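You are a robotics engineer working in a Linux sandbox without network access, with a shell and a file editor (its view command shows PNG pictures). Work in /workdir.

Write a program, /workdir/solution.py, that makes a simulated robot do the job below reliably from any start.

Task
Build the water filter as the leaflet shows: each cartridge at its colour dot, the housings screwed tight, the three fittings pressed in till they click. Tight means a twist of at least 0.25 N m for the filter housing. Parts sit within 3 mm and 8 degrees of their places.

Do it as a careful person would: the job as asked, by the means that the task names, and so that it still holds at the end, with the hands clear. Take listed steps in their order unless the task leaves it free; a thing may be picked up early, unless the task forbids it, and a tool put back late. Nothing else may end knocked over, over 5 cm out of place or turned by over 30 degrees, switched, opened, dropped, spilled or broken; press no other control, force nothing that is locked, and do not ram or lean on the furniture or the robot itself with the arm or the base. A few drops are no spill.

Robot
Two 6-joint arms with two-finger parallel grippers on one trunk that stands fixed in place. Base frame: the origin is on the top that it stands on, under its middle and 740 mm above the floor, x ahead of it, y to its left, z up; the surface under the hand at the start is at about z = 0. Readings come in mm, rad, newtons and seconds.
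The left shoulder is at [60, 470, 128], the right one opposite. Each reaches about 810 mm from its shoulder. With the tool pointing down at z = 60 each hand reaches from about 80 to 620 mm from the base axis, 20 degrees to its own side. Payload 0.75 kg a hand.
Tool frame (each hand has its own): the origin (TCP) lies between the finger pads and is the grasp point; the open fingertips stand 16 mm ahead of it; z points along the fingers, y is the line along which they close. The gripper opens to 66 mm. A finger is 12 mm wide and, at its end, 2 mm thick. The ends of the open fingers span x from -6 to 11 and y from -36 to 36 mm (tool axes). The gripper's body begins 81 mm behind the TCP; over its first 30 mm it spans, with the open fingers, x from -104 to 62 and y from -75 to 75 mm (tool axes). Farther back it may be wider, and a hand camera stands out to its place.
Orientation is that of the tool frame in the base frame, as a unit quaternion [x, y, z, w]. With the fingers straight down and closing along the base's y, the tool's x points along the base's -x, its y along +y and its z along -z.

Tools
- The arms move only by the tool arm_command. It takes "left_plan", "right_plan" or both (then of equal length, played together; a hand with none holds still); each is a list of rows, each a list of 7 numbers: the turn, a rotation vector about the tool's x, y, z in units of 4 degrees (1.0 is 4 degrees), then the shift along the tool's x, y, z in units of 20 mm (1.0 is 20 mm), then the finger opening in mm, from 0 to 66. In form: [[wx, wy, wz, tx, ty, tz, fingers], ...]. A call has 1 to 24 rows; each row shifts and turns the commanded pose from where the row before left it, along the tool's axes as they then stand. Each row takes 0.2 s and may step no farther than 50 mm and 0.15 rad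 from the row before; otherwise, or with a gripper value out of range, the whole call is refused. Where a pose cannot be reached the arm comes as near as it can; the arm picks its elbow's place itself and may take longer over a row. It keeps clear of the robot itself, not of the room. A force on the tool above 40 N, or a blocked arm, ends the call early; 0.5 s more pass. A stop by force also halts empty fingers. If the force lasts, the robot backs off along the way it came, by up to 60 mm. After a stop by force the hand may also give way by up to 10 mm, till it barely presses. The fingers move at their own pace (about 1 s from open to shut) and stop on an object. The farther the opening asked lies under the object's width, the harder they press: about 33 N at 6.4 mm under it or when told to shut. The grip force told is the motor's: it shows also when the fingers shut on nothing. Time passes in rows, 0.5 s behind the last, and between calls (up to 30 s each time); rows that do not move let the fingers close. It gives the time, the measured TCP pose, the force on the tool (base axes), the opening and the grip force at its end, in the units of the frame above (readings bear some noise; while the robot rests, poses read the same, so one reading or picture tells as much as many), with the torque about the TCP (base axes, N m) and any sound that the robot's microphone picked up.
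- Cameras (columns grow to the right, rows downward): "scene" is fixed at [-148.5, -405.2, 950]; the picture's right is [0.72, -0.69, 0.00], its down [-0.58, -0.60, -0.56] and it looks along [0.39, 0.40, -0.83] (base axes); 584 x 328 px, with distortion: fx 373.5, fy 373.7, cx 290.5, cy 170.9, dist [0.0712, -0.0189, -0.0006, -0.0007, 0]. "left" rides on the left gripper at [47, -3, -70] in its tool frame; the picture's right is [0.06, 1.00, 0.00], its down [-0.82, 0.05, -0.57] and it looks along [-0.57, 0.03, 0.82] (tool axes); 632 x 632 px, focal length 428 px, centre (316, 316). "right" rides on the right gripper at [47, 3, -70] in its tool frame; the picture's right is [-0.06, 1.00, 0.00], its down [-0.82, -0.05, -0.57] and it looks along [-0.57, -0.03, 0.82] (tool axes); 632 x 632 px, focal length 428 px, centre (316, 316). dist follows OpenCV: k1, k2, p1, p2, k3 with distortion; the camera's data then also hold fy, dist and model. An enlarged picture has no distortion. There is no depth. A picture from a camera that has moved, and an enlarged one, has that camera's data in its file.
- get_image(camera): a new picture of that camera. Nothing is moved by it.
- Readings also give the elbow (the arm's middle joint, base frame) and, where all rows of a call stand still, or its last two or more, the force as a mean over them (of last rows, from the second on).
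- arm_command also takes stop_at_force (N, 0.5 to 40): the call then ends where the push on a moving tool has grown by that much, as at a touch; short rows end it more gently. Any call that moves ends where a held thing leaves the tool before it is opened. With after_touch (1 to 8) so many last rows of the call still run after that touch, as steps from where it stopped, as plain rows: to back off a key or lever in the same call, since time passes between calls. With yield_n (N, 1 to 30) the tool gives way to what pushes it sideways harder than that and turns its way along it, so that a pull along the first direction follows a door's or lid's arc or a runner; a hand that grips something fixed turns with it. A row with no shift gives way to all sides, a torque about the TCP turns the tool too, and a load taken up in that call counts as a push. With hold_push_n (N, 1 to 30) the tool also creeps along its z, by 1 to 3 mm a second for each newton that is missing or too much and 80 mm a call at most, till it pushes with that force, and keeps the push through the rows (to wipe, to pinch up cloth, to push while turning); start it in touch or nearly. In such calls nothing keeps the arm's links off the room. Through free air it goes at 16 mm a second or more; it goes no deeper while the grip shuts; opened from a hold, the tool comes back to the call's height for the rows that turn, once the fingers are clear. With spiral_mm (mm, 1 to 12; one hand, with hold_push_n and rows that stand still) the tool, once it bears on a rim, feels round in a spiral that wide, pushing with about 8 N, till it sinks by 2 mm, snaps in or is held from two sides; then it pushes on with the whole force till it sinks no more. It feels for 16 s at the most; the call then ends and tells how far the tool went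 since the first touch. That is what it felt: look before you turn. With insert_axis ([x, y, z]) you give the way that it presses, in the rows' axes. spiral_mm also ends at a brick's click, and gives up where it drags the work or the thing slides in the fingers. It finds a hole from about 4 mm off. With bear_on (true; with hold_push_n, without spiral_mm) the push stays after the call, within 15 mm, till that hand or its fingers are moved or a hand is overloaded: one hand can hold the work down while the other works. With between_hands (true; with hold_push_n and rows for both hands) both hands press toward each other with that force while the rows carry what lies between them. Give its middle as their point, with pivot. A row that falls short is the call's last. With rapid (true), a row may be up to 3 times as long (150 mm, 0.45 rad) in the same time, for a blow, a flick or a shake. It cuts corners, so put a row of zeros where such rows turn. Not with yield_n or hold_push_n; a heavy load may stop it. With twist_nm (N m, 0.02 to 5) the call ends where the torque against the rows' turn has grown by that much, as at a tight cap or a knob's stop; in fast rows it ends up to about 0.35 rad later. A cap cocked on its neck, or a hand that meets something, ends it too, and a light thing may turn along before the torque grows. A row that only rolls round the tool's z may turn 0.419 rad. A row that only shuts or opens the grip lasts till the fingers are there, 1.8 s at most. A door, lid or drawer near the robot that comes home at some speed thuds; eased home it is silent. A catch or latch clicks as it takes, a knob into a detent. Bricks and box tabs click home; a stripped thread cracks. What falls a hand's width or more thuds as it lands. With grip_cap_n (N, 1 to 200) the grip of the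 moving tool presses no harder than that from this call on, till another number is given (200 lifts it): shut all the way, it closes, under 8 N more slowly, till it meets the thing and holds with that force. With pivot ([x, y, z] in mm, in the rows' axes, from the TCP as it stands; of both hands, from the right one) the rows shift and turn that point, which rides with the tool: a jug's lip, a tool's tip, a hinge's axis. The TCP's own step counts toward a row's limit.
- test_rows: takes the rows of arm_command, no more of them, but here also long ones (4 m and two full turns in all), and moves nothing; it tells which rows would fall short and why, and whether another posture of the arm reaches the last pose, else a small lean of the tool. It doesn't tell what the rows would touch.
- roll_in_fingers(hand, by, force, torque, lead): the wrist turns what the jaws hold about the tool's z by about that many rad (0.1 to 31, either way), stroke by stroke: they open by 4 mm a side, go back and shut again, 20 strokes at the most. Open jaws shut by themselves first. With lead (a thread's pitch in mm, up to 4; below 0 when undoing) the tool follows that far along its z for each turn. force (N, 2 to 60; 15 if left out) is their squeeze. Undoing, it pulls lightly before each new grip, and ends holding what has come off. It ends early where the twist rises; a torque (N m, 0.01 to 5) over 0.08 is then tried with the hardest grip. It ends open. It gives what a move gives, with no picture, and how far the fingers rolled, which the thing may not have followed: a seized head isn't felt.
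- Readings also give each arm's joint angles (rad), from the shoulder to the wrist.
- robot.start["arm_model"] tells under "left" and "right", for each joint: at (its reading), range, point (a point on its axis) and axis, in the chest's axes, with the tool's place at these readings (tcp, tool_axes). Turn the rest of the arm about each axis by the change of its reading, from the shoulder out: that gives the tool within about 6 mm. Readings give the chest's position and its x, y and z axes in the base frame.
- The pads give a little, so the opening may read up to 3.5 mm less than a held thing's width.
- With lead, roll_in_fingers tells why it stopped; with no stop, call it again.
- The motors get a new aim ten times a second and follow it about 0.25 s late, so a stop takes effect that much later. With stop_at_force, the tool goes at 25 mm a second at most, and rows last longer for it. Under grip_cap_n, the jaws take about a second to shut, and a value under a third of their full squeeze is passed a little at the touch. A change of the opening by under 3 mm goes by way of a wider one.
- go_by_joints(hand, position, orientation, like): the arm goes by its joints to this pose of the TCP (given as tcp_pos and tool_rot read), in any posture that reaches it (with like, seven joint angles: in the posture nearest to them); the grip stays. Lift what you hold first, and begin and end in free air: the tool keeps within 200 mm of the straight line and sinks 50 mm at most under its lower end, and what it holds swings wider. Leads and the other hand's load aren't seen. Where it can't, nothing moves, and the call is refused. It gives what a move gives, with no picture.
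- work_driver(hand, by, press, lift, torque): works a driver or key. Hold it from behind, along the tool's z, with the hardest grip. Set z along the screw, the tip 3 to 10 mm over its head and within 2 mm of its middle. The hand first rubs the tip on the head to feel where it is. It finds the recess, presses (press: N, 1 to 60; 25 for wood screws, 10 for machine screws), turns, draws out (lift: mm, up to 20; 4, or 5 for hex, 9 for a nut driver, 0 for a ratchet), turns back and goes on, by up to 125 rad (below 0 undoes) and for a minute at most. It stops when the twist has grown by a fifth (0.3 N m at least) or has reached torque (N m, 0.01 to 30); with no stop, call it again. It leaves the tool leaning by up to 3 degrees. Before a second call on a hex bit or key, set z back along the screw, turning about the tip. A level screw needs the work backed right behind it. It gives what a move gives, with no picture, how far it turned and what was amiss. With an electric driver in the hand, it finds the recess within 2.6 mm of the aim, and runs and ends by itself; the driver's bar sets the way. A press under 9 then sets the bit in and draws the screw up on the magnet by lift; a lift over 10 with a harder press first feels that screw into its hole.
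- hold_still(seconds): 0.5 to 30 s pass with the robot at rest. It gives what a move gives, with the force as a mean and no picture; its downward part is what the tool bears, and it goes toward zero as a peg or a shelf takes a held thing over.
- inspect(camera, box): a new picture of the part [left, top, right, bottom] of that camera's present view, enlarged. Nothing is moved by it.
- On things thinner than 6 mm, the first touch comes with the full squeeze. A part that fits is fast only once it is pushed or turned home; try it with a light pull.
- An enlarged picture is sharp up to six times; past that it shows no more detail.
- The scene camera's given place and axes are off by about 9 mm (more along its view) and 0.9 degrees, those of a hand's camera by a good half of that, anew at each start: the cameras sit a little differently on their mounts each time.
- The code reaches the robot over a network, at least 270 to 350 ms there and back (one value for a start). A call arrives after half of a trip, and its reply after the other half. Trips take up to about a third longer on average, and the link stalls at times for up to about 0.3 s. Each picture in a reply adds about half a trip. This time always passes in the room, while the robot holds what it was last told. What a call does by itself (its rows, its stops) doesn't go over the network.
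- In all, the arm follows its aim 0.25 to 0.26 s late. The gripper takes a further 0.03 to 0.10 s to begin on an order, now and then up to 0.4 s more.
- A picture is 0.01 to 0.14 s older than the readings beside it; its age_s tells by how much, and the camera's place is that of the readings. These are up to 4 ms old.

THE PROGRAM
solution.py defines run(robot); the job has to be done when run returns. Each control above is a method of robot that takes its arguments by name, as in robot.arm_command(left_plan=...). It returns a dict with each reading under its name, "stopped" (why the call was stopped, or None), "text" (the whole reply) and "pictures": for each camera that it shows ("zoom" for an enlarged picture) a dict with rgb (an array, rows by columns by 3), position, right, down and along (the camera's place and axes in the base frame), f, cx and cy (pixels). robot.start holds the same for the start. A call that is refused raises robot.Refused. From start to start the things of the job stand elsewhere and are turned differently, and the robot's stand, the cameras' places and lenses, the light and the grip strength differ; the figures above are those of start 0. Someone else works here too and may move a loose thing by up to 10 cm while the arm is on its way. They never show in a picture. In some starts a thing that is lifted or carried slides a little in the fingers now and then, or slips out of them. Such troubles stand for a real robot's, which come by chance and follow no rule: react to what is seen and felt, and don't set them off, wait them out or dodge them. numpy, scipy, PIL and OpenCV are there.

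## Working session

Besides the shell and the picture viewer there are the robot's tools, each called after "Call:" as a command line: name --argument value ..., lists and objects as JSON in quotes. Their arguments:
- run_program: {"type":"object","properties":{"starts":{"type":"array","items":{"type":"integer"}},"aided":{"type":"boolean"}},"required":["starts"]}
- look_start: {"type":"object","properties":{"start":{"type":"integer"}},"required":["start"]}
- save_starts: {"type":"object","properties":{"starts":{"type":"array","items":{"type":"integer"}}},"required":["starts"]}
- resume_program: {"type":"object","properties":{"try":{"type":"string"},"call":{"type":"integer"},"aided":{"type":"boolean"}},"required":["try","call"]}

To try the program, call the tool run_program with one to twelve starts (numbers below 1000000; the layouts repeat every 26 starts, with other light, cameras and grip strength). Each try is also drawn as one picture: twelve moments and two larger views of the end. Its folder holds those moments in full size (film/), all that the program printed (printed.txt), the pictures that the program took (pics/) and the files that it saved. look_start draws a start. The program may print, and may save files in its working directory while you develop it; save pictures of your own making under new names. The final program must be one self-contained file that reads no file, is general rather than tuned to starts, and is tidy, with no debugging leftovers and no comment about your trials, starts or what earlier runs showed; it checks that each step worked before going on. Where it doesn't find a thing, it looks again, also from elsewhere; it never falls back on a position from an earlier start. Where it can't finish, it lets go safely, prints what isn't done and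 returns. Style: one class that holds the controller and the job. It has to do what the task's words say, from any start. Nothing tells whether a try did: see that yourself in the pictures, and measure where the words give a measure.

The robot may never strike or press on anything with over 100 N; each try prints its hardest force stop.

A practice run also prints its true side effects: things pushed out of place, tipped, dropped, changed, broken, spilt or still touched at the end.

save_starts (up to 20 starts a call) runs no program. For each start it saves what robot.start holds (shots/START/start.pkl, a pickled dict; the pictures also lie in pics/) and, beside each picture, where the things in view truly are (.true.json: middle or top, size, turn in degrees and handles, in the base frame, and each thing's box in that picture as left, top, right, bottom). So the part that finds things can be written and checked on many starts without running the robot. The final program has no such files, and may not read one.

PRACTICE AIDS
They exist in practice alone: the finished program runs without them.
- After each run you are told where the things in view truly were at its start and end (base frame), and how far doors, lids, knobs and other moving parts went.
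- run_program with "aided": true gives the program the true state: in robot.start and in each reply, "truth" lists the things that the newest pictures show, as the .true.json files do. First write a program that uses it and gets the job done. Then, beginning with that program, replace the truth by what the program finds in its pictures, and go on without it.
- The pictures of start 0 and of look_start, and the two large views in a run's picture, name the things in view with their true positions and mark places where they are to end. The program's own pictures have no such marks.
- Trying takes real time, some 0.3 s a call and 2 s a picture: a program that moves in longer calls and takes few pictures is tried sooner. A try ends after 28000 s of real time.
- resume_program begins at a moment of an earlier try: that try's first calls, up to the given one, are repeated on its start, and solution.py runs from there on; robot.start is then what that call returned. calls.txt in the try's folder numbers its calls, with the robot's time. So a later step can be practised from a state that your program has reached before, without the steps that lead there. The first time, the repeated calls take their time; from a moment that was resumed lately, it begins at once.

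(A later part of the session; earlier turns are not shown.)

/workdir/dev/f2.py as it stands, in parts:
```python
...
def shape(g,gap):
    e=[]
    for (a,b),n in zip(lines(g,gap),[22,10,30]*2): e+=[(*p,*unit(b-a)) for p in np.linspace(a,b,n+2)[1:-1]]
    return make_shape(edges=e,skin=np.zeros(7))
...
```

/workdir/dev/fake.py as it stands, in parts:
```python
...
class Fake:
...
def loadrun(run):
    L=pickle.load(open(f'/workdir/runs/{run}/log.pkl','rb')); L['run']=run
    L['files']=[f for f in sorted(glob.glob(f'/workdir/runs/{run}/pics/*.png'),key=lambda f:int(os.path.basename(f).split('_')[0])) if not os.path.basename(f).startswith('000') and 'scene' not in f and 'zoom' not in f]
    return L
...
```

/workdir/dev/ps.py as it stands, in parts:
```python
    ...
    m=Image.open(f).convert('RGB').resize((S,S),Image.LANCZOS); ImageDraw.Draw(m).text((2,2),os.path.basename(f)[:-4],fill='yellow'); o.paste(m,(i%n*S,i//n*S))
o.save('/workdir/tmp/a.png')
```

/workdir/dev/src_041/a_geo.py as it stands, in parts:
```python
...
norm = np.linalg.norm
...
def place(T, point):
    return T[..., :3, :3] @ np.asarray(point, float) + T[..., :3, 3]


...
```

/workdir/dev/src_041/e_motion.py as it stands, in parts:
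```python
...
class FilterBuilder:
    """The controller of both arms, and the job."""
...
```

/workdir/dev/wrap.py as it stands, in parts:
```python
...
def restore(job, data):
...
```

Call:
run_program --starts '[156,163,164,165,166,167,168,169,170,173,174,175]' --aided true

```text
start 156: the program ran to its end; ended at 2206 s after 888 calls; force stops 0; side effects: none; picture: runs/041_start156/film.png
truly, at the start (base frame, mm): water filter base middle [303.0, 78.0, 26.0], turned 5.0 degrees; housing seal middle [283.0, 277.0, 31.0], turned -90.0 degrees; orange filter cartridge middle [412.0, 495.0, 50.0], turned 147.0 degrees; housing seal middle [368.0, 277.0, 31.0], turned -90.0 degrees; black filter cartridge middle [593.0, 461.0, 50.0], turned 16.0 degrees; housing seal middle [453.0, 277.0, 31.0], turned -90.0 degrees; green filter cartridge middle [192.0, 309.0, 50.0], turned -112.0 degrees; filter housing middle [274.0, -300.0, 80.0], turned -136.0 degrees; filter housing middle [365.0, -277.0, 80.0], turned -71.0 degrees; filter housing middle [456.0, -311.0, 80.0], turned 105.0 degrees; inlet elbow middle [329.0, -119.0, 8.0], turned 63.0 degrees; drain stopper middle [220.0, -431.0, 16.0], turned -126.0 degrees; housing board middle [368.0, -310.0, 10.0], turned -90.0 degrees; cartridge board middle [368.0, 330.0, 14.0], turned -90.0 degrees; water filter leaflet middle [627.0, 10.0, 133.0], turned -90.0 degrees
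truly, at the end (base frame, mm): water filter base middle [304.0, 78.0, 26.0], turned 5.0 degrees; orange filter cartridge middle [219.0, 71.0, 78.0], turned 47.0 degrees; black filter cartridge middle [303.0, 79.0, 78.0], turned -85.0 degrees; housing seal middle [388.0, 86.0, 30.0], turned -83.0 degrees; green filter cartridge middle [388.0, 86.0, 78.0], turned -77.0 degrees; filter housing middle [304.0, 78.0, 93.0], turned -153.0 degrees; filter housing middle [219.0, 71.0, 93.0], turned -60.0 degrees; filter housing middle [388.0, 86.0, 93.0], turned 130.0 degrees; inlet elbow middle [160.0, 57.0, 49.0], turned 6.0 degrees; filter spout middle [450.0, 89.0, 112.0], turned 8.0 degrees; drain stopper middle [451.0, 63.0, 44.0], turned 27.0 degrees; cartridge board middle [368.0, 330.0, 14.0], turned -90.0 degrees; housing board middle [368.0, -310.0, 10.0], turned -90.0 degrees
The filter is built.
calls 888 pics 197 real 2561 cpu 283

start 163: the program ran to its end; ended at 2438 s after 924 calls; force stops 0; side effects: none; picture: runs/041_start163/film.png
truly, at the start (base frame, mm): water filter base middle [323.0, -93.0, 26.0], turned -170.0 degrees; housing seal middle [283.0, 277.0, 31.0], turned -90.0 degrees; orange filter cartridge middle [367.0, 487.0, 50.0], turned -50.0 degrees; housing seal middle [368.0, 277.0, 31.0], turned -90.0 degrees; black filter cartridge middle [558.0, 478.0, 50.0], turned 21.0 degrees; housing seal middle [453.0, 277.0, 31.0], turned -90.0 degrees; green filter cartridge middle [272.0, 464.0, 50.0], turned -60.0 degrees; filter housing middle [283.0, -262.0, 80.0], turned -134.0 degrees; filter housing middle [368.0, -250.0, 80.0], turned -90.0 degrees; filter housing middle [481.0, -367.0, 80.0],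 turned -88.0 degrees; inlet elbow middle [339.0, -482.0, 8.0], turned -76.0 degrees; filter spout middle [539.0, -285.0, 10.0], turned 88.0 degrees; drain stopper middle [83.0, -289.0, 16.0], turned 121.0 degrees; housing board middle [368.0, -310.0, 10.0], turned -90.0 degrees; cartridge board middle [368.0, 330.0, 14.0], turned -90.0 degrees; water filter leaflet middle [621.0, 26.0, 133.0], turned -89.0 degrees
truly, at the end (base frame, mm): water filter base middle [319.0, -89.0, 26.0], turned -170.0 degrees; housing seal middle [318.0, -89.0, 31.0], turned -63.0 degrees; orange filter cartridge middle [402.0, -75.0, 78.0], turned 140.0 degrees; housing seal middle [402.0, -74.0, 31.0], turned -144.0 degrees; black filter cartridge middle [319.0, -90.0, 78.0], turned -162.0 degrees; green filter cartridge middle [235.0, -104.0, 78.0], turned 102.0 degrees; filter housing middle [319.0, -89.0, 93.0], turned 5.0 degrees; filter housing middle [402.0, -74.0, 93.0], turned -71.0 degrees; filter housing middle [235.0, -104.0, 93.0], turned 110.0 degrees; inlet elbow middle [460.0, -55.0, 49.0], turned -173.0 degrees; filter spout middle [175.0, -113.0, 112.0], turned -168.0 degrees; drain stopper middle [171.0, -87.0, 44.0], turned -78.0 degrees; cartridge board middle [368.0, 330.0, 14.0], turned -90.0 degrees; housing board middle [368.0, -310.0, 10.0], turned -90.0 degrees
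Setback: the seal does not sit right
Setback: the seal has shifted in the fingers
Setback: the seal does not go in
The filter is built.
calls 924 pics 218 real 2700 cpu 296

start 164: the program ran to its end; ended at 4422 s after 1401 calls; force stops 0; side effects: none; picture: runs/041_start164/film.png
truly, at the start (base frame, mm): water filter base middle [270.0, 27.0, 26.0], turned -166.0 degrees; housing seal middle [283.0, 277.0, 31.0], turned -90.0 degrees; orange filter cartridge middle [384.0, 510.0, 50.0], turned -77.0 degrees; housing seal middle [368.0, 277.0, 31.0], turned -90.0 degrees; black filter cartridge middle [553.0, 421.0, 50.0], turned 97.0 degrees; housing seal middle [453.0, 277.0, 31.0], turned -90.0 degrees; green filter cartridge middle [189.0, 367.0, 50.0], turned -113.0 degrees; filter housing middle [283.0, -250.0, 80.0], turned -90.0 degrees; filter housing middle [393.0, -246.0, 80.0], turned -96.0 degrees; filter housing middle [468.0, -294.0, 80.0], turned -104.0 degrees; inlet elbow middle [105.0, -222.0, 8.0], turned 54.0 degrees; filter spout middle [489.0, -47.0, 13.0], turned -170.0 degrees; drain stopper middle [513.0, -49.0, 9.0], turned 101.0 degrees; cartridge board middle [368.0, 330.0, 14.0], turned -90.0 degrees; water filter leaflet middle [623.0, 26.0, 133.0], turned -88.0 degrees; housing board middle [368.0, -310.0, 10.0], turned -90.0 degrees
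truly, at the end (base frame, mm): water filter base middle [271.0, 28.0, 26.0], turned -165.0 degrees; housing seal middle [353.0, 49.0, 31.0], turned -74.0 degrees; orange filter cartridge middle [353.0, 49.0, 78.0], turned 178.0 degrees; housing seal middle [271.0, 28.0, 31.0], turned -74.0 degrees; black filter cartridge middle [270.0, 28.0, 78.0], turned -158.0 degrees; housing seal middle [188.0, 6.0, 31.0], turned -73.0 degrees; green filter cartridge middle [188.0, 6.0, 78.0], turned 83.0 degrees; filter housing middle [353.0, 50.0, 93.0], turned -111.0 degrees; filter housing middle [271.0, 28.0, 93.0], turned -74.0 degrees; filter housing middle [188.0, 7.0, 93.0], turned -66.0 degrees; inlet elbow middle [409.0, 73.0, 49.0], turned -168.0 degrees; filter spout middle [209.0, 41.0, 101.0], turned -163.0 degrees; drain stopper middle [123.0, 19.0, 44.0], turned -176.0 degrees; cartridge board middle [368.0, 330.0, 14.0], turned -90.0 degrees; housing board middle [368.0, -310.0, 10.0], turned -90.0 degrees
Setback: the stopper is nowhere to be seen
Setback: there is no way to grip the spout
Setback: the spout is nowhere to be seen
Setback: the spout is nowhere to be seen
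Setback: the spout is nowhere to be seen
Setback: the spout is nowhere to be seen
Setback: the spout is nowhere to be seen
Setback: there is no way to grip the spout
Setback: there is no way to grip the spout
Setback: the spout is nowhere to be seen
Setback: there is no way to grip the spout
Setback: the spout is nowhere to be seen
Setback: the spout is nowhere to be seen
Giving up: the spout could not be put in
Not done: spout
calls 1401 pics 438 real 4689 cpu 1154

start 165: the program ran to its end; ended at 1887 s after 709 calls; force stops 0; side effects: none; picture: runs/041_start165/film.png
truly, at the start (base frame, mm): water filter base middle [244.0, 65.0, 26.0], turned -34.0 degrees; housing seal middle [283.0, 277.0, 31.0], turned -90.0 degrees; orange filter cartridge middle [275.0, 524.0, 50.0], turned -55.0 degrees; housing seal middle [368.0, 277.0, 31.0], turned -90.0 degrees; black filter cartridge middle [362.0, 500.0, 50.0], turned 72.0 degrees; housing seal middle [453.0, 277.0, 31.0], turned -90.0 degrees; green filter cartridge middle [99.0, 339.0, 50.0], turned 95.0 degrees; filter housing middle [219.0, -304.0, 80.0], turned -127.0 degrees; filter housing middle [321.0, -334.0, 80.0], turned 110.0 degrees; filter housing middle [408.0, -301.0, 80.0], turned -94.0 degrees; inlet elbow middle [312.0, -107.0, 8.0], turned -131.0 degrees; filter spout middle [485.0, -420.0, 10.0], turned 102.0 degrees; drain stopper middle [460.0, -66.0, 16.0], turned 122.0 degrees; cartridge board middle [368.0, 330.0, 14.0], turned -90.0 degrees; water filter leaflet middle [624.0, 42.0, 133.0], turned -89.0 degrees; housing board middle [320.0, -355.0, 10.0], turned -94.0 degrees
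truly, at the end (base frame, mm): water filter base middle [244.0, 65.0, 26.0], turned -34.0 degrees; orange filter cartridge middle [174.0, 112.0, 78.0], turned -89.0 degrees; housing seal middle [244.0, 65.0, 31.0], turned -124.0 degrees; black filter cartridge middle [244.0, 65.0, 78.0], turned 38.0 degrees; housing seal middle [314.0, 17.0, 31.0], turned -124.0 degrees; green filter cartridge middle [314.0, 17.0, 78.0], turned -74.0 degrees; filter housing middle [174.0, 113.0, 93.0], turned 27.0 degrees; filter housing middle [314.0, 17.0, 93.0], turned 100.0 degrees; filter housing middle [244.0, 65.0, 93.0], turned -105.0 degrees; inlet elbow middle [119.0, 140.0, 49.0], turned -36.0 degrees; filter spout middle [363.0, -19.0, 112.0], turned -33.0 degrees; drain stopper middle [348.0, -40.0, 44.0], turned 162.0 degrees; housing board middle [320.0, -355.0, 10.0], turned -94.0 degrees; cartridge board middle [368.0, 330.0, 14.0], turned -90.0 degrees
The filter is built.
calls 709 pics 181 real 2307 cpu 274

start 166: the program ran to its end; ended at 1955 s after 734 calls; force stops 0; side effects: none; picture: runs/041_start166/film.png
truly, at the start (base frame, mm): water filter base middle [256.0, 59.0, 26.0], turned 10.0 degrees; housing seal middle [278.0, 239.0, 31.0], turned -92.0 degrees; orange filter cartridge middle [328.0, 489.0, 50.0], turned -131.0 degrees; housing seal middle [363.0, 237.0, 31.0], turned -92.0 degrees; black filter cartridge middle [518.0, 452.0, 50.0], turned 53.0 degrees; housing seal middle [448.0, 234.0, 31.0], turned -92.0 degrees; green filter cartridge middle [209.0, 342.0, 50.0], turned 49.0 degrees; filter housing middle [295.0, -404.0, 80.0], turned -132.0 degrees; filter housing middle [382.0, -356.0, 80.0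], turned 84.0 degrees; filter housing middle [396.0, -260.0, 80.0], turned 93.0 degrees; inlet elbow middle [279.0, -206.0, 8.0], turned -77.0 degrees; filter spout middle [388.0, -122.0, 10.0], turned 16.0 degrees; drain stopper middle [243.0, -253.0, 22.0], turned -60.0 degrees; cartridge board middle [364.0, 290.0, 14.0], turned -92.0 degrees; housing board middle [389.0, -354.0, 10.0], turned -87.0 degrees; water filter leaflet middle [618.0, 10.0, 133.0], turned -90.0 degrees
truly, at the end (base frame, mm): water filter base middle [257.0, 59.0, 26.0], turned 10.0 degrees; housing seal middle [257.0, 59.0, 31.0], turned -78.0 degrees; black filter cartridge middle [257.0, 58.0, 78.0], turned -87.0 degrees; housing seal middle [341.0, 73.0, 31.0], turned -78.0 degrees; green filter cartridge middle [340.0, 74.0, 78.0], turned 56.0 degrees; filter housing middle [341.0, 74.0, 93.0], turned -158.0 degrees; filter housing middle [257.0, 59.0, 93.0], turned 88.0 degrees; filter housing middle [173.0, 44.0, 93.0], turned -111.0 degrees; inlet elbow middle [116.0, 25.0, 49.0], turned 13.0 degrees; filter spout middle [400.0, 82.0, 112.0], turned 10.0 degrees; drain stopper middle [405.0, 57.0, 44.0], turned -135.0 degrees; housing board middle [389.0, -354.0, 10.0], turned -87.0 degrees; cartridge board middle [364.0, 290.0, 14.0], turned -92.0 degrees
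The filter is built.
calls 734 pics 187 real 2349 cpu 285

start 167: the program ran to its end; ended at 1921 s after 714 calls; force stops 0; side effects: none; picture: runs/041_start167/film.png
truly, at the start (base frame, mm): water filter base middle [238.0, -24.0, 26.0], turned -125.0 degrees; housing seal middle [274.0, 253.0, 31.0], turned -90.0 degrees; orange filter cartridge middle [456.0, 484.0, 50.0], turned 51.0 degrees; housing seal middle [359.0, 253.0, 31.0], turned -90.0 degrees; black filter cartridge middle [444.0, 366.0, 55.0], turned -90.0 degrees; housing seal middle [444.0, 253.0, 31.0], turned -90.0 degrees; green filter cartridge middle [242.0, 474.0, 50.0], turned 74.0 degrees; filter housing middle [249.0, -262.0, 80.0], turned -89.0 degrees; filter housing middle [335.0, -309.0, 80.0], turned 22.0 degrees; filter housing middle [419.0, -260.0, 80.0], turned -89.0 degrees; inlet elbow middle [600.0, -362.0, 8.0], turned 180.0 degrees; filter spout middle [400.0, -385.0, 89.0], turned -89.0 degrees; drain stopper middle [342.0, -467.0, 16.0], turned -22.0 degrees; cartridge board middle [359.0, 306.0, 14.0], turned -90.0 degrees; housing board middle [335.0, -321.0, 10.0], turned -89.0 degrees; water filter leaflet middle [609.0, 33.0, 133.0], turned -89.0 degrees
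truly, at the end (base frame, mm): water filter base middle [237.0, -23.0, 26.0], turned -125.0 degrees; housing seal middle [286.0, 46.0, 31.0], turned -34.0 degrees; orange filter cartridge middle [285.0, 47.0, 78.0], turned 166.0 degrees; black filter cartridge middle [237.0, -23.0, 78.0], turned -169.0 degrees; filter housing middle [285.0, 47.0, 93.0], turned 50.0 degrees; filter housing middle [189.0, -93.0, 93.0], turned -108.0 degrees; filter housing middle [237.0, -23.0, 93.0], turned -159.0 degrees; inlet elbow middle [312.0, 101.0, 49.0], turned -125.0 degrees; filter spout middle [153.0, -142.0, 112.0], turned -124.0 degrees; drain stopper middle [131.0, -127.0, 44.0], turned -131.0 degrees; housing board middle [335.0, -321.0, 10.0], turned -89.0 degrees; cartridge board middle [359.0, 306.0, 14.0], turned -90.0 degrees
The filter is built.
calls 714 pics 178 real 2316 cpu 278

start 168: the program ran to its end; ended at 2491 s after 947 calls; force stops 0; side effects: none; picture: runs/041_start168/film.png
truly, at the start (base frame, mm): water filter base middle [177.0, 61.0, 26.0], turned 73.0 degrees; housing seal middle [233.0, 327.0, 31.0], turned -90.0 degrees; orange filter cartridge middle [181.0, 564.0, 50.0], turned -16.0 degrees; housing seal middle [318.0, 327.0, 31.0], turned -90.0 degrees; black filter cartridge middle [403.0, 440.0, 55.0], turned -90.0 degrees; housing seal middle [403.0, 327.0, 31.0], turned -90.0 degrees; green filter cartridge middle [141.0, 295.0, 50.0], turned 115.0 degrees; filter housing middle [209.0, -172.0, 80.0], turned 15.0 degrees; filter housing middle [325.0, -199.0, 80.0], turned -74.0 degrees; filter housing middle [400.0, -212.0, 80.0], turned -180.0 degrees; inlet elbow middle [432.0, -389.0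, 8.0], turned -78.0 degrees; filter spout middle [593.0, -159.0, 11.0], turned 58.0 degrees; drain stopper middle [234.0, -398.0, 16.0], turned -138.0 degrees; housing board middle [315.0, -256.0, 10.0], turned -91.0 degrees; water filter leaflet middle [566.0, 81.0, 133.0], turned -90.0 degrees; cartridge board middle [318.0, 380.0, 14.0], turned -90.0 degrees
truly, at the end (base frame, mm): water filter base middle [177.0, 68.0, 26.0], turned 73.0 degrees; orange filter cartridge middle [152.0, -14.0, 78.0], turned 87.0 degrees; housing seal middle [176.0, 68.0, 31.0], turned 166.0 degrees; black filter cartridge middle [177.0, 67.0, 78.0], turned -47.0 degrees; housing seal middle [201.0, 149.0, 31.0], turned 178.0 degrees; green filter cartridge middle [201.0, 149.0, 78.0], turned -17.0 degrees; filter housing middle [152.0, -14.0, 93.0], turned 169.0 degrees; filter housing middle [177.0, 68.0, 93.0], turned -22.0 degrees; filter housing middle [201.0, 149.0, 93.0], turned -158.0 degrees; inlet elbow middle [143.0, -74.0, 49.0], turned 73.0 degrees; filter spout middle [220.0, 206.0, 112.0], turned 73.0 degrees; drain stopper middle [245.0, 198.0, 44.0], turned -10.0 degrees; cartridge board middle [318.0, 380.0, 14.0], turned -90.0 degrees; housing board middle [315.0, -256.0, 10.0], turned -91.0 degrees
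Setback: the stopper is not where it was
Setback: the spout holds on to the base
Setback: the spout has to be put in anew
The filter is built.
calls 947 pics 231 real 2719 cpu 327

start 169: the program ran to its end; ended at 2104 s after 784 calls; force stops 0; side effects: none; picture: runs/041_start169/film.png
truly, at the start (base frame, mm): water filter base middle [266.0, -56.0, 26.0], turned -11.0 degrees; housing seal middle [235.0, 229.0, 31.0], turned -81.0 degrees; orange filter cartridge middle [302.0, 354.0, 55.0], turned -81.0 degrees; housing seal middle [319.0, 242.0, 31.0], turned -81.0 degrees; black filter cartridge middle [394.0, 476.0, 50.0], turned 75.0 degrees; housing seal middle [403.0, 255.0, 31.0], turned -81.0 degrees; green filter cartridge middle [316.0, 497.0, 50.0], turned -110.0 degrees; filter housing middle [311.0, -306.0, 80.0], turned -171.0 degrees; filter housing middle [387.0, -310.0, 80.0], turned -80.0 degrees; filter housing middle [453.0, -231.0, 80.0], turned 109.0 degrees; inlet elbow middle [104.0, -209.0, 8.0], turned 124.0 degrees; filter spout middle [616.0, -178.0, 11.0], turned 81.0 degrees; drain stopper middle [204.0, -376.0, 16.0], turned 161.0 degrees; housing board middle [368.0, -310.0, 10.0], turned -90.0 degrees; cartridge board middle [311.0, 294.0, 14.0], turned -81.0 degrees; water filter leaflet middle [587.0, 46.0, 133.0], turned -93.0 degrees
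truly, at the end (base frame, mm): water filter base middle [266.0, -56.0, 26.0], turned -11.0 degrees; orange filter cartridge middle [183.0, -40.0, 78.0], turned 162.0 degrees; black filter cartridge middle [266.0, -57.0, 78.0], turned 50.0 degrees; housing seal middle [349.0, -72.0, 31.0], turned -160.0 degrees; green filter cartridge middle [349.0, -73.0, 78.0], turned 60.0 degrees; filter housing middle [182.0, -40.0, 93.0], turned -8.0 degrees; filter housing middle [349.0, -72.0, 93.0], turned -83.0 degrees; filter housing middle [266.0, -56.0, 93.0], turned -89.0 degrees; inlet elbow middle [122.0, -37.0, 49.0], turned -10.0 degrees; filter spout middle [408.0, -86.0, 112.0], turned -10.0 degrees; drain stopper middle [403.0, -111.0, 44.0], turned 89.0 degrees; housing board middle [368.0, -310.0, 10.0], turned -90.0 degrees; cartridge board middle [311.0, 294.0, 14.0], turned -81.0 degrees
Setback: there is no free way for the right arm
Setback: there is no free way for the right arm
The filter is built.
calls 784 pics 194 real 2420 cpu 289

start 170: the program ran to its end; ended at 2312 s after 879 calls; force stops 0; side effects: none; picture: runs/041_start170/film.png
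truly, at the start (base frame, mm): water filter base middle [273.0, 28.0, 26.0], turned 7.0 degrees; housing seal middle [236.0, 274.0, 31.0], turned -89.0 degrees; orange filter cartridge middle [297.0, 474.0, 50.0], turned -166.0 degrees; housing seal middle [321.0, 275.0, 31.0], turned -89.0 degrees; black filter cartridge middle [374.0, 473.0, 50.0], turned -111.0 degrees; housing seal middle [406.0, 276.0, 31.0], turned -89.0 degrees; green filter cartridge middle [235.0, 387.0, 55.0], turned -89.0 degrees; filter housing middle [267.0, -312.0, 80.0], turned -117.0 degrees; filter housing middle [311.0, -217.0, 80.0], turned 178.0 degrees; filter housing middle [416.0, -288.0, 80.0], turned 165.0 degrees; inlet elbow middle [481.0, -462.0, 8.0], turned -30.0 degrees; filter spout middle [264.0, -552.0, 9.0], turned -90.0 degrees; cartridge board middle [321.0, 328.0, 14.0], turned -89.0 degrees; housing board middle [364.0, -290.0, 10.0], turned -92.0 degrees; water filter leaflet middle [618.0, 10.0, 133.0], turned -90.0 degrees
truly, at the end (base frame, mm): water filter base middle [272.0, 30.0, 26.0], turned 7.0 degrees; housing seal middle [188.0, 19.0, 31.0], turned -81.0 degrees; orange filter cartridge middle [188.0, 20.0, 78.0], turned 96.0 degrees; housing seal middle [273.0, 30.0, 31.0], turned -82.0 degrees; black filter cartridge middle [272.0, 30.0, 78.0], turned -80.0 degrees; housing seal middle [357.0, 39.0, 31.0], turned -82.0 degrees; green filter cartridge middle [356.0, 40.0, 78.0], turned 40.0 degrees; filter housing middle [272.0, 30.0, 93.0], turned -116.0 degrees; filter housing middle [188.0, 20.0, 93.0], turned 164.0 degrees; filter housing middle [357.0, 40.0, 93.0], turned -165.0 degrees; inlet elbow middle [129.0, 4.0, 49.0], turned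 7.0 degrees; filter spout middle [416.0, 46.0, 112.0], turned 5.0 degrees; drain stopper middle [419.0, 20.0, 44.0], turned 49.0 degrees; cartridge board middle [321.0, 328.0, 14.0], turned -89.0 degrees; housing board middle [364.0, -290.0, 10.0], turned -92.0 degrees
Setback: the left arm stopped in row 16 (left hand): the held thing left the tool; the commanded pose is now the measured one
Setback: the stopper holds on to the base
Setback: the stopper does not sit right
The filter is built.
calls 879 pics 218 real 2634 cpu 298

start 173: the program ran to its end; ended at 2199 s after 827 calls; force stops 0; side effects: none; picture: runs/041_start173/film.png
truly, at the start (base frame, mm): water filter base middle [373.0, 13.0, 26.0], turned -87.0 degrees; housing seal middle [283.0, 277.0, 31.0], turned -90.0 degrees; orange filter cartridge middle [457.0, 499.0, 50.0], turned 79.0 degrees; housing seal middle [368.0, 277.0, 31.0], turned -90.0 degrees; black filter cartridge middle [453.0, 390.0, 55.0], turned -90.0 degrees; housing seal middle [453.0, 277.0, 31.0], turned -90.0 degrees; green filter cartridge middle [333.0, 478.0, 50.0], turned 33.0 degrees; filter housing middle [237.0, -345.0, 80.0], turned 63.0 degrees; filter housing middle [361.0, -269.0, 80.0], turned -165.0 degrees; filter housing middle [439.0, -339.0, 80.0], turned -97.0 degrees; inlet elbow middle [180.0, -43.0, 8.0], turned 149.0 degrees; filter spout middle [235.0, -431.0, 19.0], turned 62.0 degrees; drain stopper middle [464.0, -99.0, 16.0], turned 110.0 degrees; cartridge board middle [368.0, 330.0, 14.0], turned -90.0 degrees; housing board middle [324.0, -335.0, 10.0], turned -96.0 degrees; water filter leaflet middle [618.0, 10.0, 133.0], turned -90.0 degrees
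truly, at the end (base frame, mm): water filter base middle [372.0, 14.0, 26.0], turned -87.0 degrees; housing seal middle [377.0, -71.0, 31.0], turned 168.0 degrees; orange filter cartridge middle [368.0, 98.0, 78.0], turned 34.0 degrees; black filter cartridge middle [372.0, 14.0, 78.0], turned -124.0 degrees; housing seal middle [373.0, 14.0, 30.0], turned 48.0 degrees; green filter cartridge middle [377.0, -72.0, 78.0], turned -132.0 degrees; filter housing middle [377.0, -71.0, 93.0], turned 60.0 degrees; filter housing middle [368.0, 99.0, 93.0], turned 149.0 degrees; filter housing middle [372.0, 14.0, 93.0], turned -71.0 degrees; inlet elbow middle [356.0, 157.0, 49.0], turned -83.0 degrees; filter spout middle [378.0, -130.0, 112.0], turned -90.0 degrees; drain stopper middle [352.0, -133.0, 44.0], turned 141.0 degrees; housing board middle [324.0, -335.0, 10.0], turned -96.0 degrees; cartridge board middle [368.0, 330.0, 14.0], turned -90.0 degrees
The filter is built.
calls 827 pics 190 real 2500 cpu 278

start 174: the program ran to its end; ended at 1993 s after 743 calls; force stops 0; side effects: none; picture: runs/041_start174/film.png
truly, at the start (base frame, mm): water filter base middle [253.0, -34.0, 26.0], turned 153.0 degrees; housing seal middle [283.0, 277.0, 31.0], turned -90.0 degrees; orange filter cartridge middle [283.0, 522.0, 50.0], turned 75.0 degrees; housing seal middle [368.0, 277.0, 31.0], turned -90.0 degrees; black filter cartridge middle [350.0, 493.0, 50.0], turned 94.0 degrees; housing seal middle [453.0, 277.0, 31.0], turned -90.0 degrees; green filter cartridge middle [160.0, 328.0, 50.0], turned 10.0 degrees; filter housing middle [218.0, -213.0, 80.0], turned -139.0 degrees; filter housing middle [280.0, -341.0,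 80.0], turned -135.0 degrees; filter housing middle [324.0, -228.0, 80.0], turned -100.0 degrees; inlet elbow middle [601.0, -300.0, 8.0], turned 33.0 degrees; filter spout middle [571.0, -401.0, 10.0], turned 92.0 degrees; drain stopper middle [452.0, -439.0, 16.0], turned 8.0 degrees; cartridge board middle [368.0, 330.0, 14.0], turned -90.0 degrees; housing board middle [324.0, -294.0, 10.0], turned -88.0 degrees; water filter leaflet middle [613.0, -22.0, 133.0], turned -90.0 degrees
truly, at the end (base frame, mm): water filter base middle [253.0, -35.0, 26.0], turned 153.0 degrees; orange filter cartridge middle [329.0, -74.0, 78.0], turned -145.0 degrees; black filter cartridge middle [252.0, -35.0, 78.0], turned 38.0 degrees; housing seal middle [177.0, 2.0, 31.0], turned 64.0 degrees; green filter cartridge middle [177.0, 3.0, 78.0], turned -121.0 degrees; filter housing middle [329.0, -73.0, 93.0], turned -113.0 degrees; filter housing middle [177.0, 3.0, 93.0], turned -94.0 degrees; filter housing middle [253.0, -35.0, 93.0], turned -58.0 degrees; inlet elbow middle [386.0, -93.0, 49.0], turned 154.0 degrees; filter spout middle [124.0, 31.0, 112.0], turned 153.0 degrees; drain stopper middle [136.0, 55.0, 44.0], turned -4.0 degrees; cartridge board middle [368.0, 330.0, 14.0], turned -90.0 degrees; housing board middle [324.0, -294.0, 10.0], turned -88.0 degrees
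The filter is built.
calls 743 pics 181 real 2392 cpu 276

start 175: the program ran to its end; ended at 1999 s after 768 calls; force stops 0; side effects: none; picture: runs/041_start175/film.png
truly, at the start (base frame, mm): water filter base middle [273.0, -7.0, 26.0], turned -111.0 degrees; housing seal middle [243.0, 255.0, 31.0], turned -92.0 degrees; orange filter cartridge middle [357.0, 439.0, 50.0], turned -60.0 degrees; housing seal middle [328.0, 252.0, 31.0], turned -92.0 degrees; black filter cartridge middle [557.0, 490.0, 50.0], turned 20.0 degrees; housing seal middle [413.0, 250.0, 31.0], turned -92.0 degrees; green filter cartridge middle [246.0, 368.0, 55.0], turned -92.0 degrees; filter housing middle [288.0, -295.0, 80.0], turned -65.0 degrees; filter housing middle [368.0, -250.0, 80.0], turned -90.0 degrees; filter housing middle [445.0, -281.0, 80.0], turned 0.0 degrees; inlet elbow middle [602.0, -267.0, 8.0], turned 28.0 degrees; filter spout middle [568.0, -426.0, 10.0], turned 49.0 degrees; drain stopper middle [102.0, -328.0, 16.0], turned 16.0 degrees; cartridge board middle [329.0, 305.0, 14.0], turned -92.0 degrees; housing board middle [368.0, -310.0, 10.0], turned -90.0 degrees; water filter leaflet middle [618.0, 10.0, 133.0], turned -90.0 degrees
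truly, at the end (base frame, mm): water filter base middle [273.0, -5.0, 26.0], turned -111.0 degrees; orange filter cartridge middle [304.0, 74.0, 78.0], turned -156.0 degrees; black filter cartridge middle [274.0, -5.0, 78.0], turned -46.0 degrees; green filter cartridge middle [243.0, -84.0, 78.0], turned 82.0 degrees; filter housing middle [273.0, -5.0, 93.0], turned -63.0 degrees; filter housing middle [304.0, 74.0, 93.0], turned -73.0 degrees; filter housing middle [242.0, -84.0, 93.0], turned 137.0 degrees; inlet elbow middle [318.0, 133.0, 49.0], turned -111.0 degrees; filter spout middle [218.0, -139.0, 112.0], turned -111.0 degrees; drain stopper middle [194.0, -129.0, 44.0], turned -80.0 degrees; housing board middle [368.0, -310.0, 10.0], turned -90.0 degrees; cartridge board middle [329.0, 305.0, 14.0], turned -92.0 degrees
The filter is built.
calls 768 pics 187 real 2407 cpu 278
```

```bash
cd /workdir/dev; W=150 ./ev 041_164 "fit#" | sed -n '/before stopper/,$p' | head -90
```

```text
[685] SNAP before stopper
[719] discover stopper [(0.09, array([113., 26., 29.])), (0.06, array([511., -46., 10.])), (0.06, array([499., -37., 16.]))]
[719] SETBACK the stopper is nowhere to be seen
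[719] SNAP setback
[756] discover stopper [(0.2, array([510., -49., 9.])), (0.08, array([502., -45., 16.])), (0.06, array([495., -53., 17.]))]
[761] grips [0 1] [48, 0] [0 1] 67.78
[761] pick right 8 cost 7.78 23.39 lean 44.94 [0. 0. 45.]
[767] at grip [-0.09 -0.1 0.07 -0.45 0.15 0.53]
[768] gap 6.70 of 8
[769] SNAP pass stopper
[773] hold [-0.13 -0.42 0.16 0.27 0.06 0.89]
[775] hold [0.22 0.33 0.18 1.79 -0.3 -2.18]
[778] at grip [0. -0.13 -0.23 -0.07 1.14 0.17]
[779] gap 16.80 of 18
[785] SNAP hover stopper
[786] hold [0.14 -0.64 -0.12 0.01 0.08 -1.14]
[786] base [-0.27 1.28 0.03]
[786] offset [0.63 -2.59 33.32] tilt [0.13 0.44 -0.2]
[789] lowered to 21.00 [0.05 -4.01 18.22] [-1.5 1.8 0.7] 
[789] hold [0.03 -1.15 0.05 0.28 0.05 -0.47]
[789] base [0.34 0.12 -0.08]
[789] offset [0.35 -3.89 18.44] tilt [-1.09 1.18 -1.59]
[791] lowered to 17.00 [0.42 -0.99 22.2] [-0.4 -0.1 0.] 
[793] lowered to 5.00 [0.35 1.87 8.66] [0.2 -1.6 -0.8] 
[793] hold [0.13 0.03 -0. 0.12 0.1 -0.21]
[793] base [-0.36 -0.15 -0.12]
[793] offset [-0.09 1.57 8.78] tilt [-2.55 3.45 -2.72]
[793] SNAP in stopper
[794] robot: heard: snap
[795] lowered to -3 [-0.44 2.34 0.29] [-0.8 7.4 3.] 
[795] hold [0.15 0.93 -0.07 -0.47 0.11 0.42]
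[795] base [-0.09 -0.39 -0.02]
[795] offset [-0.64 2.06 0.4] tilt [-1.83 2.63 -2.44]
[801] base [0.57 -0.28 0.72]
[801] examined stopper [0.21 -0.2 -0. 0.11 0.23 -0.07] 0.72 0.72
[801] SNAP before spout
[809] discover spout [(0.16, array([558., -50., 13.])), (0.14, array([561., -96., 26.])), (0.09, array([559., -20., 7.]))]
[815] discover spout [(0.38, array([551., -99., 19.])), (0.33, array([602., -140., 28.])), (0.33, array([597., -176., 17.]))]
[820] discover spout [(0.5, array([564., -74., 16.])), (0.35, array([563., -56., 12.])), (0.26, array([559., -40., -1.]))]
[820] grips [0 0] [0, 69] [0 0] inf
[820] SETBACK there is no way to grip the spout
[820] SNAP setback
[829] discover spout [(0.2, array([505., -128., 19.])), (0.16, array([506., -134., 8.])), (0.14, array([557., -96., 10.]))]
[835] discover spout [(0.36, array([603., -128., 16.])), (0.32, array([598., -129., 20.])), (0.28, array([608., -137., 11.]))]
[841] discover spout [(0.22, array([603., -154., 12.])), (0.19, array([589., -65., 3.])), (0.19, array([665., -136., 17.]))]
[841] discover spout [(0.44, array([548., 101., 20.])), (0.39, array([556., -133., 30.])), (0.35, array([584., -109., 27.]))]
[847] discover spout [(0.36, array([591., 121., 21.])), (0.26, array([599., 108., 23.])), (0.17, array([581., 131., 11.]))]
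[847] discover spout [(0.39, array([561., -131., 19.])), (0.37, array([559., -135., 24.])), (0.35, array([559., -113., 17.]))]
[852] discover spout [(0.3, array([559., -109., 16.])), (0.2, array([579., -111., 21.])), (0.15, array([550., -105., 12.]))]
[884] discover spout [(0.34, array([563., -116., 11.])), (0.28, array([563., -112., 13.])), (0.24, array([589., -124., 10.]))]
[889] discover spout [(0.29, array([560., -55., 14.])), (0.29, array([562., -111., 0.])), (0.29, array([592., -111., 24.]))]
[889] discover spout [(0.33, array([608., -157., 9.])), (0.23, array([600., -135., 12.])), (0.21, array([603., -152., 1.]))]
[894] discover spout [(0.17, array([650., -152., 8.])), (0.16, array([672., -144., 23.])), (0.15, array([659., -151., 6.]))]
[894] discover spout [(0.28, array([669., -153., 15.])), (0.2, array([581., -118., 0.])), (0.19, array([590., -126., 11.]))]
[898] discover spout [(0.25, array([634., -166., 47.])), (0.19, array([668., -134., 9.])), (0.19, array([660., -81., 22.]))]
[898] SETBACK the spout is nowhere to be seen
[898] SNAP setback
[934] discover spout [(0.33, array([-51., -346., 6.])), (0.09, array([678., -573., 13.])), (0.08, array([689., 213., 8.]))]
[938] discover spout [(0.22, array([-37., -293., 13.])), (0.18, array([-37., -285., 13.])), (0.17, array([-46., -318., 16.]))]
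[938] discover spout [(0.19, array([590., -153., 23.])), (0.18, array([-38., -447., 20.])), (0.15, array([-48., -450., 10.]))]
[943] discover spout [(0.22, array([665., -144., 20.])), (0.19, array([651., -131., 9.])), (0.17, array([654., -131., 4.]))]
[943] discover spout [(0.18, array([-59., -467., 21.])), (0.11, array([417., 250., 23.])), (0.08, array([-61., 336., 17.]))]
[948] discover spout [(0.11, array([-63., -504., 36.])), (0.08, array([-55., -523., 20.])), (0.08, array([-59., -470., 20.]))]
[948] SETBACK the spout is nowhere to be seen
[948] SNAP setback
[954] base [0.03 -0.26 -0.34]
[987] discover spout [(0.32, array([586., -114., 19.])), (0.31, array([605., -154., 19.])), (0.29, array([606., -152., 10.]))]
[992] discover spout [(0.19, array([578., -114., 21.])), (0.15, array([605., -119., 27.])), (0.13, array([578., -110., 12.]))]
[992] discover spout [(0.39, array([560., -103., 9.])), (0.31, array([602., -152., 23.])), (0.29, array([608., -152., 9.]))]
[996] discover spout [(0.19, array([612., -156., 15.])), (0.16, array([503., -89., 6.])), (0.15, array([558., -110., 14.]))]
[996] discover spout [(0.34, array([-49., -376., 38.])), (0.13, array([339., 328., 88.])), (0.1, array([711., -229., 12.]))]
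[1001] discover spout [(0.3, array([-41., -334., 18.])), (0.29, array([-59., -445., 11.])), (0.28, array([-35., -333., 4.]))]
[1001] SETBACK the spout is nowhere to be seen
[1001] SNAP setback
[1036] discover spout [(0.37, array([612., -153., 6.])), (0.28, array([-57., -446., 16.])), (0.22, array([-55., -446., 25.]))]
[1041] discover spout [(0.2, array([591., -122., 13.])), (0.19, array([634., -154., 20.])), (0.17, array([611., -148., 2.]))]
[1041] discover spout [(0.23, array([-50., -439., 26.])), (0.19, array([-22., -321., 19.])), (0.16, array([81., 432., 22.]))]
[1046] discover spout [(0.13, array([-61., -482., 37.])), (0.13, array([-57., -440., 6.])), (0.12, array([-48., -435., 22.]))]
[1046] discover spout [(0.32, array([559., -102., 28.])), (0.07, array([-24., -365., 13.])), (0.05, array([314., 374., 85.]))]
[1051] discover spout [(0.29, array([604., -110., 29.])), (0.2, array([561., -104., 10.])), (0.19, array([561., -39., 15.]))]
[1051] SETBACK the spout is nowhere to be seen
[1051] SNAP setback
[1085] discover spout [(0.21, array([602., -152., 2.])), (0.15, array([600., -152., 8.])), (0.1, array([687., 593., 11.]))]
[1090] discover spout [(0.22, array([583., -114., 9.])), (0.15, array([643., -152., 17.])), (0.14, array([588., -110., 27.]))]
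[1090] discover spout [(0.34, array([558., -105., 15.])), (0.25, array([555., -113., 15.])), (0.1, array([484., -581., 6.]))]
[1094] discover spout [(0.23, array([554., -72., 23.])), (0.22, array([592., -73., 14.])), (0.21, array([563., -110., 5.]))]
[1094] discover spout [(0.16, array([13., 587., 5.])), (0.12, array([690., 596., 9.])), (0.11, array([626., -153., 9.]))]
[1100] discover spout [(0.25, array([26., 581., 19.])), (0.2, array([22., 584., 9.])), (0.14, array([23., 584., 15.]))]
[1100] SETBACK the spout is nowhere to be seen
[1100] SNAP setback
```

View /workdir/runs/041_start164/film.png

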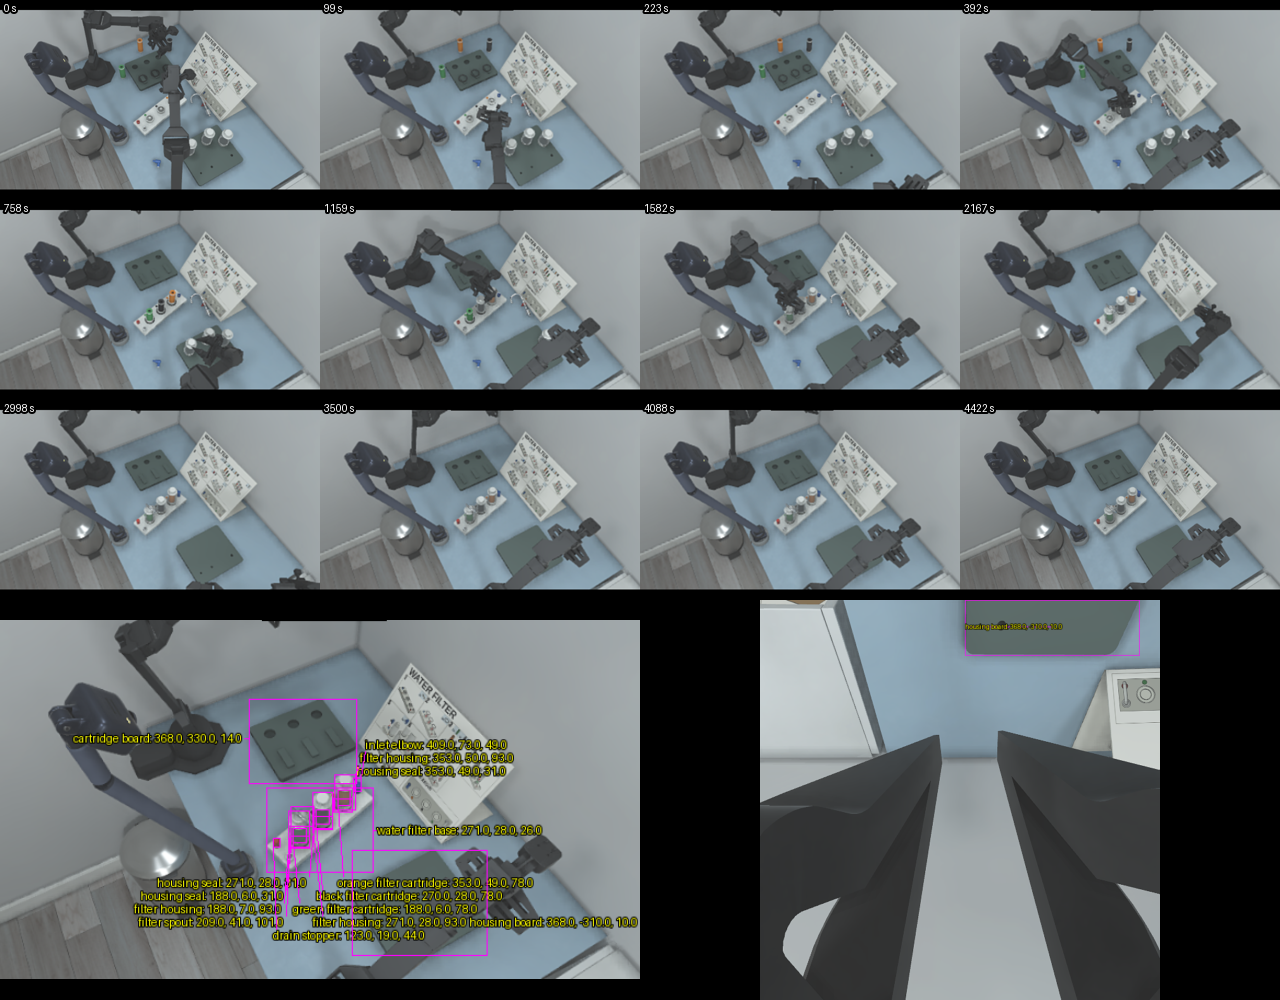

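```bash
cd /workdir/dev; grep -E "discover (spout|stopper|elbow)|fit#.* (spout|stopper)" ../runs/041_start164/events.txt | head -24 | cut -c1-170 | tr -s ' '; cat > u27.py <<'E'
from fake import *
L=loadrun('041_start164')
for s in L['snaps']:
    if 680<s[0]<790:
        job=FilterBuilder(Fake()); restore(job,s[2])
        print(s[0],s[1],[(t.kind.name,place(t.pose,t.kind.shape.middle).round()) for t in job.things if t.kind.name in('spout','stopper')])
last=None
for i,c in enumerate(L['calls'][:810]):
    for t in c['r'].get('truth') or []:
        if t['name']=='filter spout' and (last is None or norm(np.subtract(t['centre'],last))>2): last=t['centre']; print(i+1,last)
idx=[i for i,v in enumerate(L['views']) if 757<v['call']<787]
ims=[cv2.resize(cv2.imread(L['files'][i-len(L['views'])]),(420,420)) for i in idx[:6]]
print([L['views'][i]['call'] for i in idx])
cv2.imwrite('/workdir/tmp/a.png',np.vstack([np.hstack(ims[:3]),np.hstack(ims[3:6])]))
E
python u27.py
```

```text
[80] discover elbow [(0.47, array([ 103., -222., 10.])), (0.25, array([ 112., -229., 21.])), (0.16, array([ 103., -220., 10.]))]
[80] discover spout [(0.53, array([486., -44., 13.])), (0.39, array([485., -48., 13.])), (0.38, array([486., -47., 11.]))]
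[80] discover stopper [(0.2, array([518., -56., 16.])), (0.19, array([509., -47., 10.])), (0.12, array([499., -56., 16.]))]
[719] discover stopper [(0.09, array([113., 26., 29.])), (0.06, array([511., -46., 10.])), (0.06, array([499., -37., 16.]))]
[756] discover stopper [(0.2, array([510., -49., 9.])), (0.08, array([502., -45., 16.])), (0.06, array([495., -53., 17.]))]
[761] fit#302 spout m0.58 t0.67 q0.64 n352 [-1.4 0.4 -1.9] true-[ 4.8 -3.1 1.4]
[761] fit#303 spout m0.60 t0.69 q0.69 n354 [-0. 0.1 -0.2] true-[ 4.9 -3.2 1.6]
[761] fit#304 spout m0.60 t0.69 q0.69 n354 [-0. 0.1 -0.2] true-[ 4.9 -3.2 1.6]
[761] fit#305 stopper m0.58 t0.60 q0.58 n86 [-1.3 3.4 -1. ] true-[ 4.6 -3.9 1.3]
[761] fit#306 stopper m0.58 t0.61 q0.60 n86 [ 0.1 -0. -0.3] true-[ 4.5 -3.9 1.5]
[761] fit#307 stopper m0.58 t0.61 q0.61 n86 [ 0.1 -0. -0.2] true-[ 4.5 -3.9 1.5]
[764] fit#308 stopper m0.68 t0.64 q0.61 n43 [ 0.2 0.5 -0.1] true-[ 4.5 -4.3 1.4]
[773] fit#309 stopper m0.29 t0.45 q0.44 n11 [0.1 0.8 0.2] true-[ 3.2 -3.4 0.8]
[773] fit#310 stopper m0.35 t0.44 q0.45 n10 [-2.6 -1.6 0. ] true-[ 5.9 -1. 1. ]
[773] fit#311 stopper m0.35 t0.46 q0.44 n11 [-2.6 -1.6 -0. ] true-[ 5.9 -1. 1. ]
[773] fit#312 stopper m0.35 t0.46 q0.44 n11 [-2.6 -1.6 -0. ] true-[ 6. -1. 1.]
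[775] fit#313 stopper m0.37 t0.51 q0.46 n54 [-2.4 -1.5 -0.4] true-[ 5.1 -1.7 1.6]
[775] fit#314 stopper m0.18 t0.42 q0.38 n60 [-5.5 8.9 1.4] true-[ 8.2 -12.1 -0.2]
[775] fit#315 stopper m0.23 t0.33 q0.34 n56 [-0.5 -0.3 -0.5] true-[ 3.2 -2.9 1.7]
[775] fit#316 stopper m0.23 t0.33 q0.34 n56 [-0.5 -0.3 -0.5] true-[ 3.2 -2.9 1.7]
[786] fit#317 stopper m0.53 t0.69 q0.66 n44 [-0.2 0.8 0.7] true-[5.5 1.1 1.1]
[786] fit#318 stopper m0.64 t0.72 q0.70 n45 [ 0.2 -0.5 0.8] true-[5. 2.4 0.9]
[789] fit#320 stopper m0.60 t0.70 q0.71 n44 [-0. 0.2 0.1] true-[4.6 0.6 1.1]
[789] fit#321 stopper m0.61 t0.71 q0.71 n45 [ 0.1 -0.1 0. ] true-[4.5 0.9 1.2]
685 before stopper [('spout', array([486., -44.,  13.])), ('stopper', array([    0.,     0., -1984.]))]
719 setback [('spout', array([486., -44.,  13.])), ('stopper', array([    0.,     0., -1984.]))]
769 pass stopper [('spout', array([484., -44.,  12.])), ('stopper', array([509., -45.,   8.]))]
785 hover stopper [('spout', array([484., -44.,  12.])), ('stopper', array([509., -45.,   8.]))]
1 [489.0, -47.0, 13.0]
769 [501.0, -50.0, 30.0]
771 [385.0, 77.0, 161.0]
772 [393.0, 40.0, 129.0]
778 [394.0, 36.0, 128.0]
780 [397.0, 35.0, 131.0]
781 [397.0, 28.0, 128.0]
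784 [209.0, 41.0, 101.0]
[759, 761, 764, 773, 775, 786]
```

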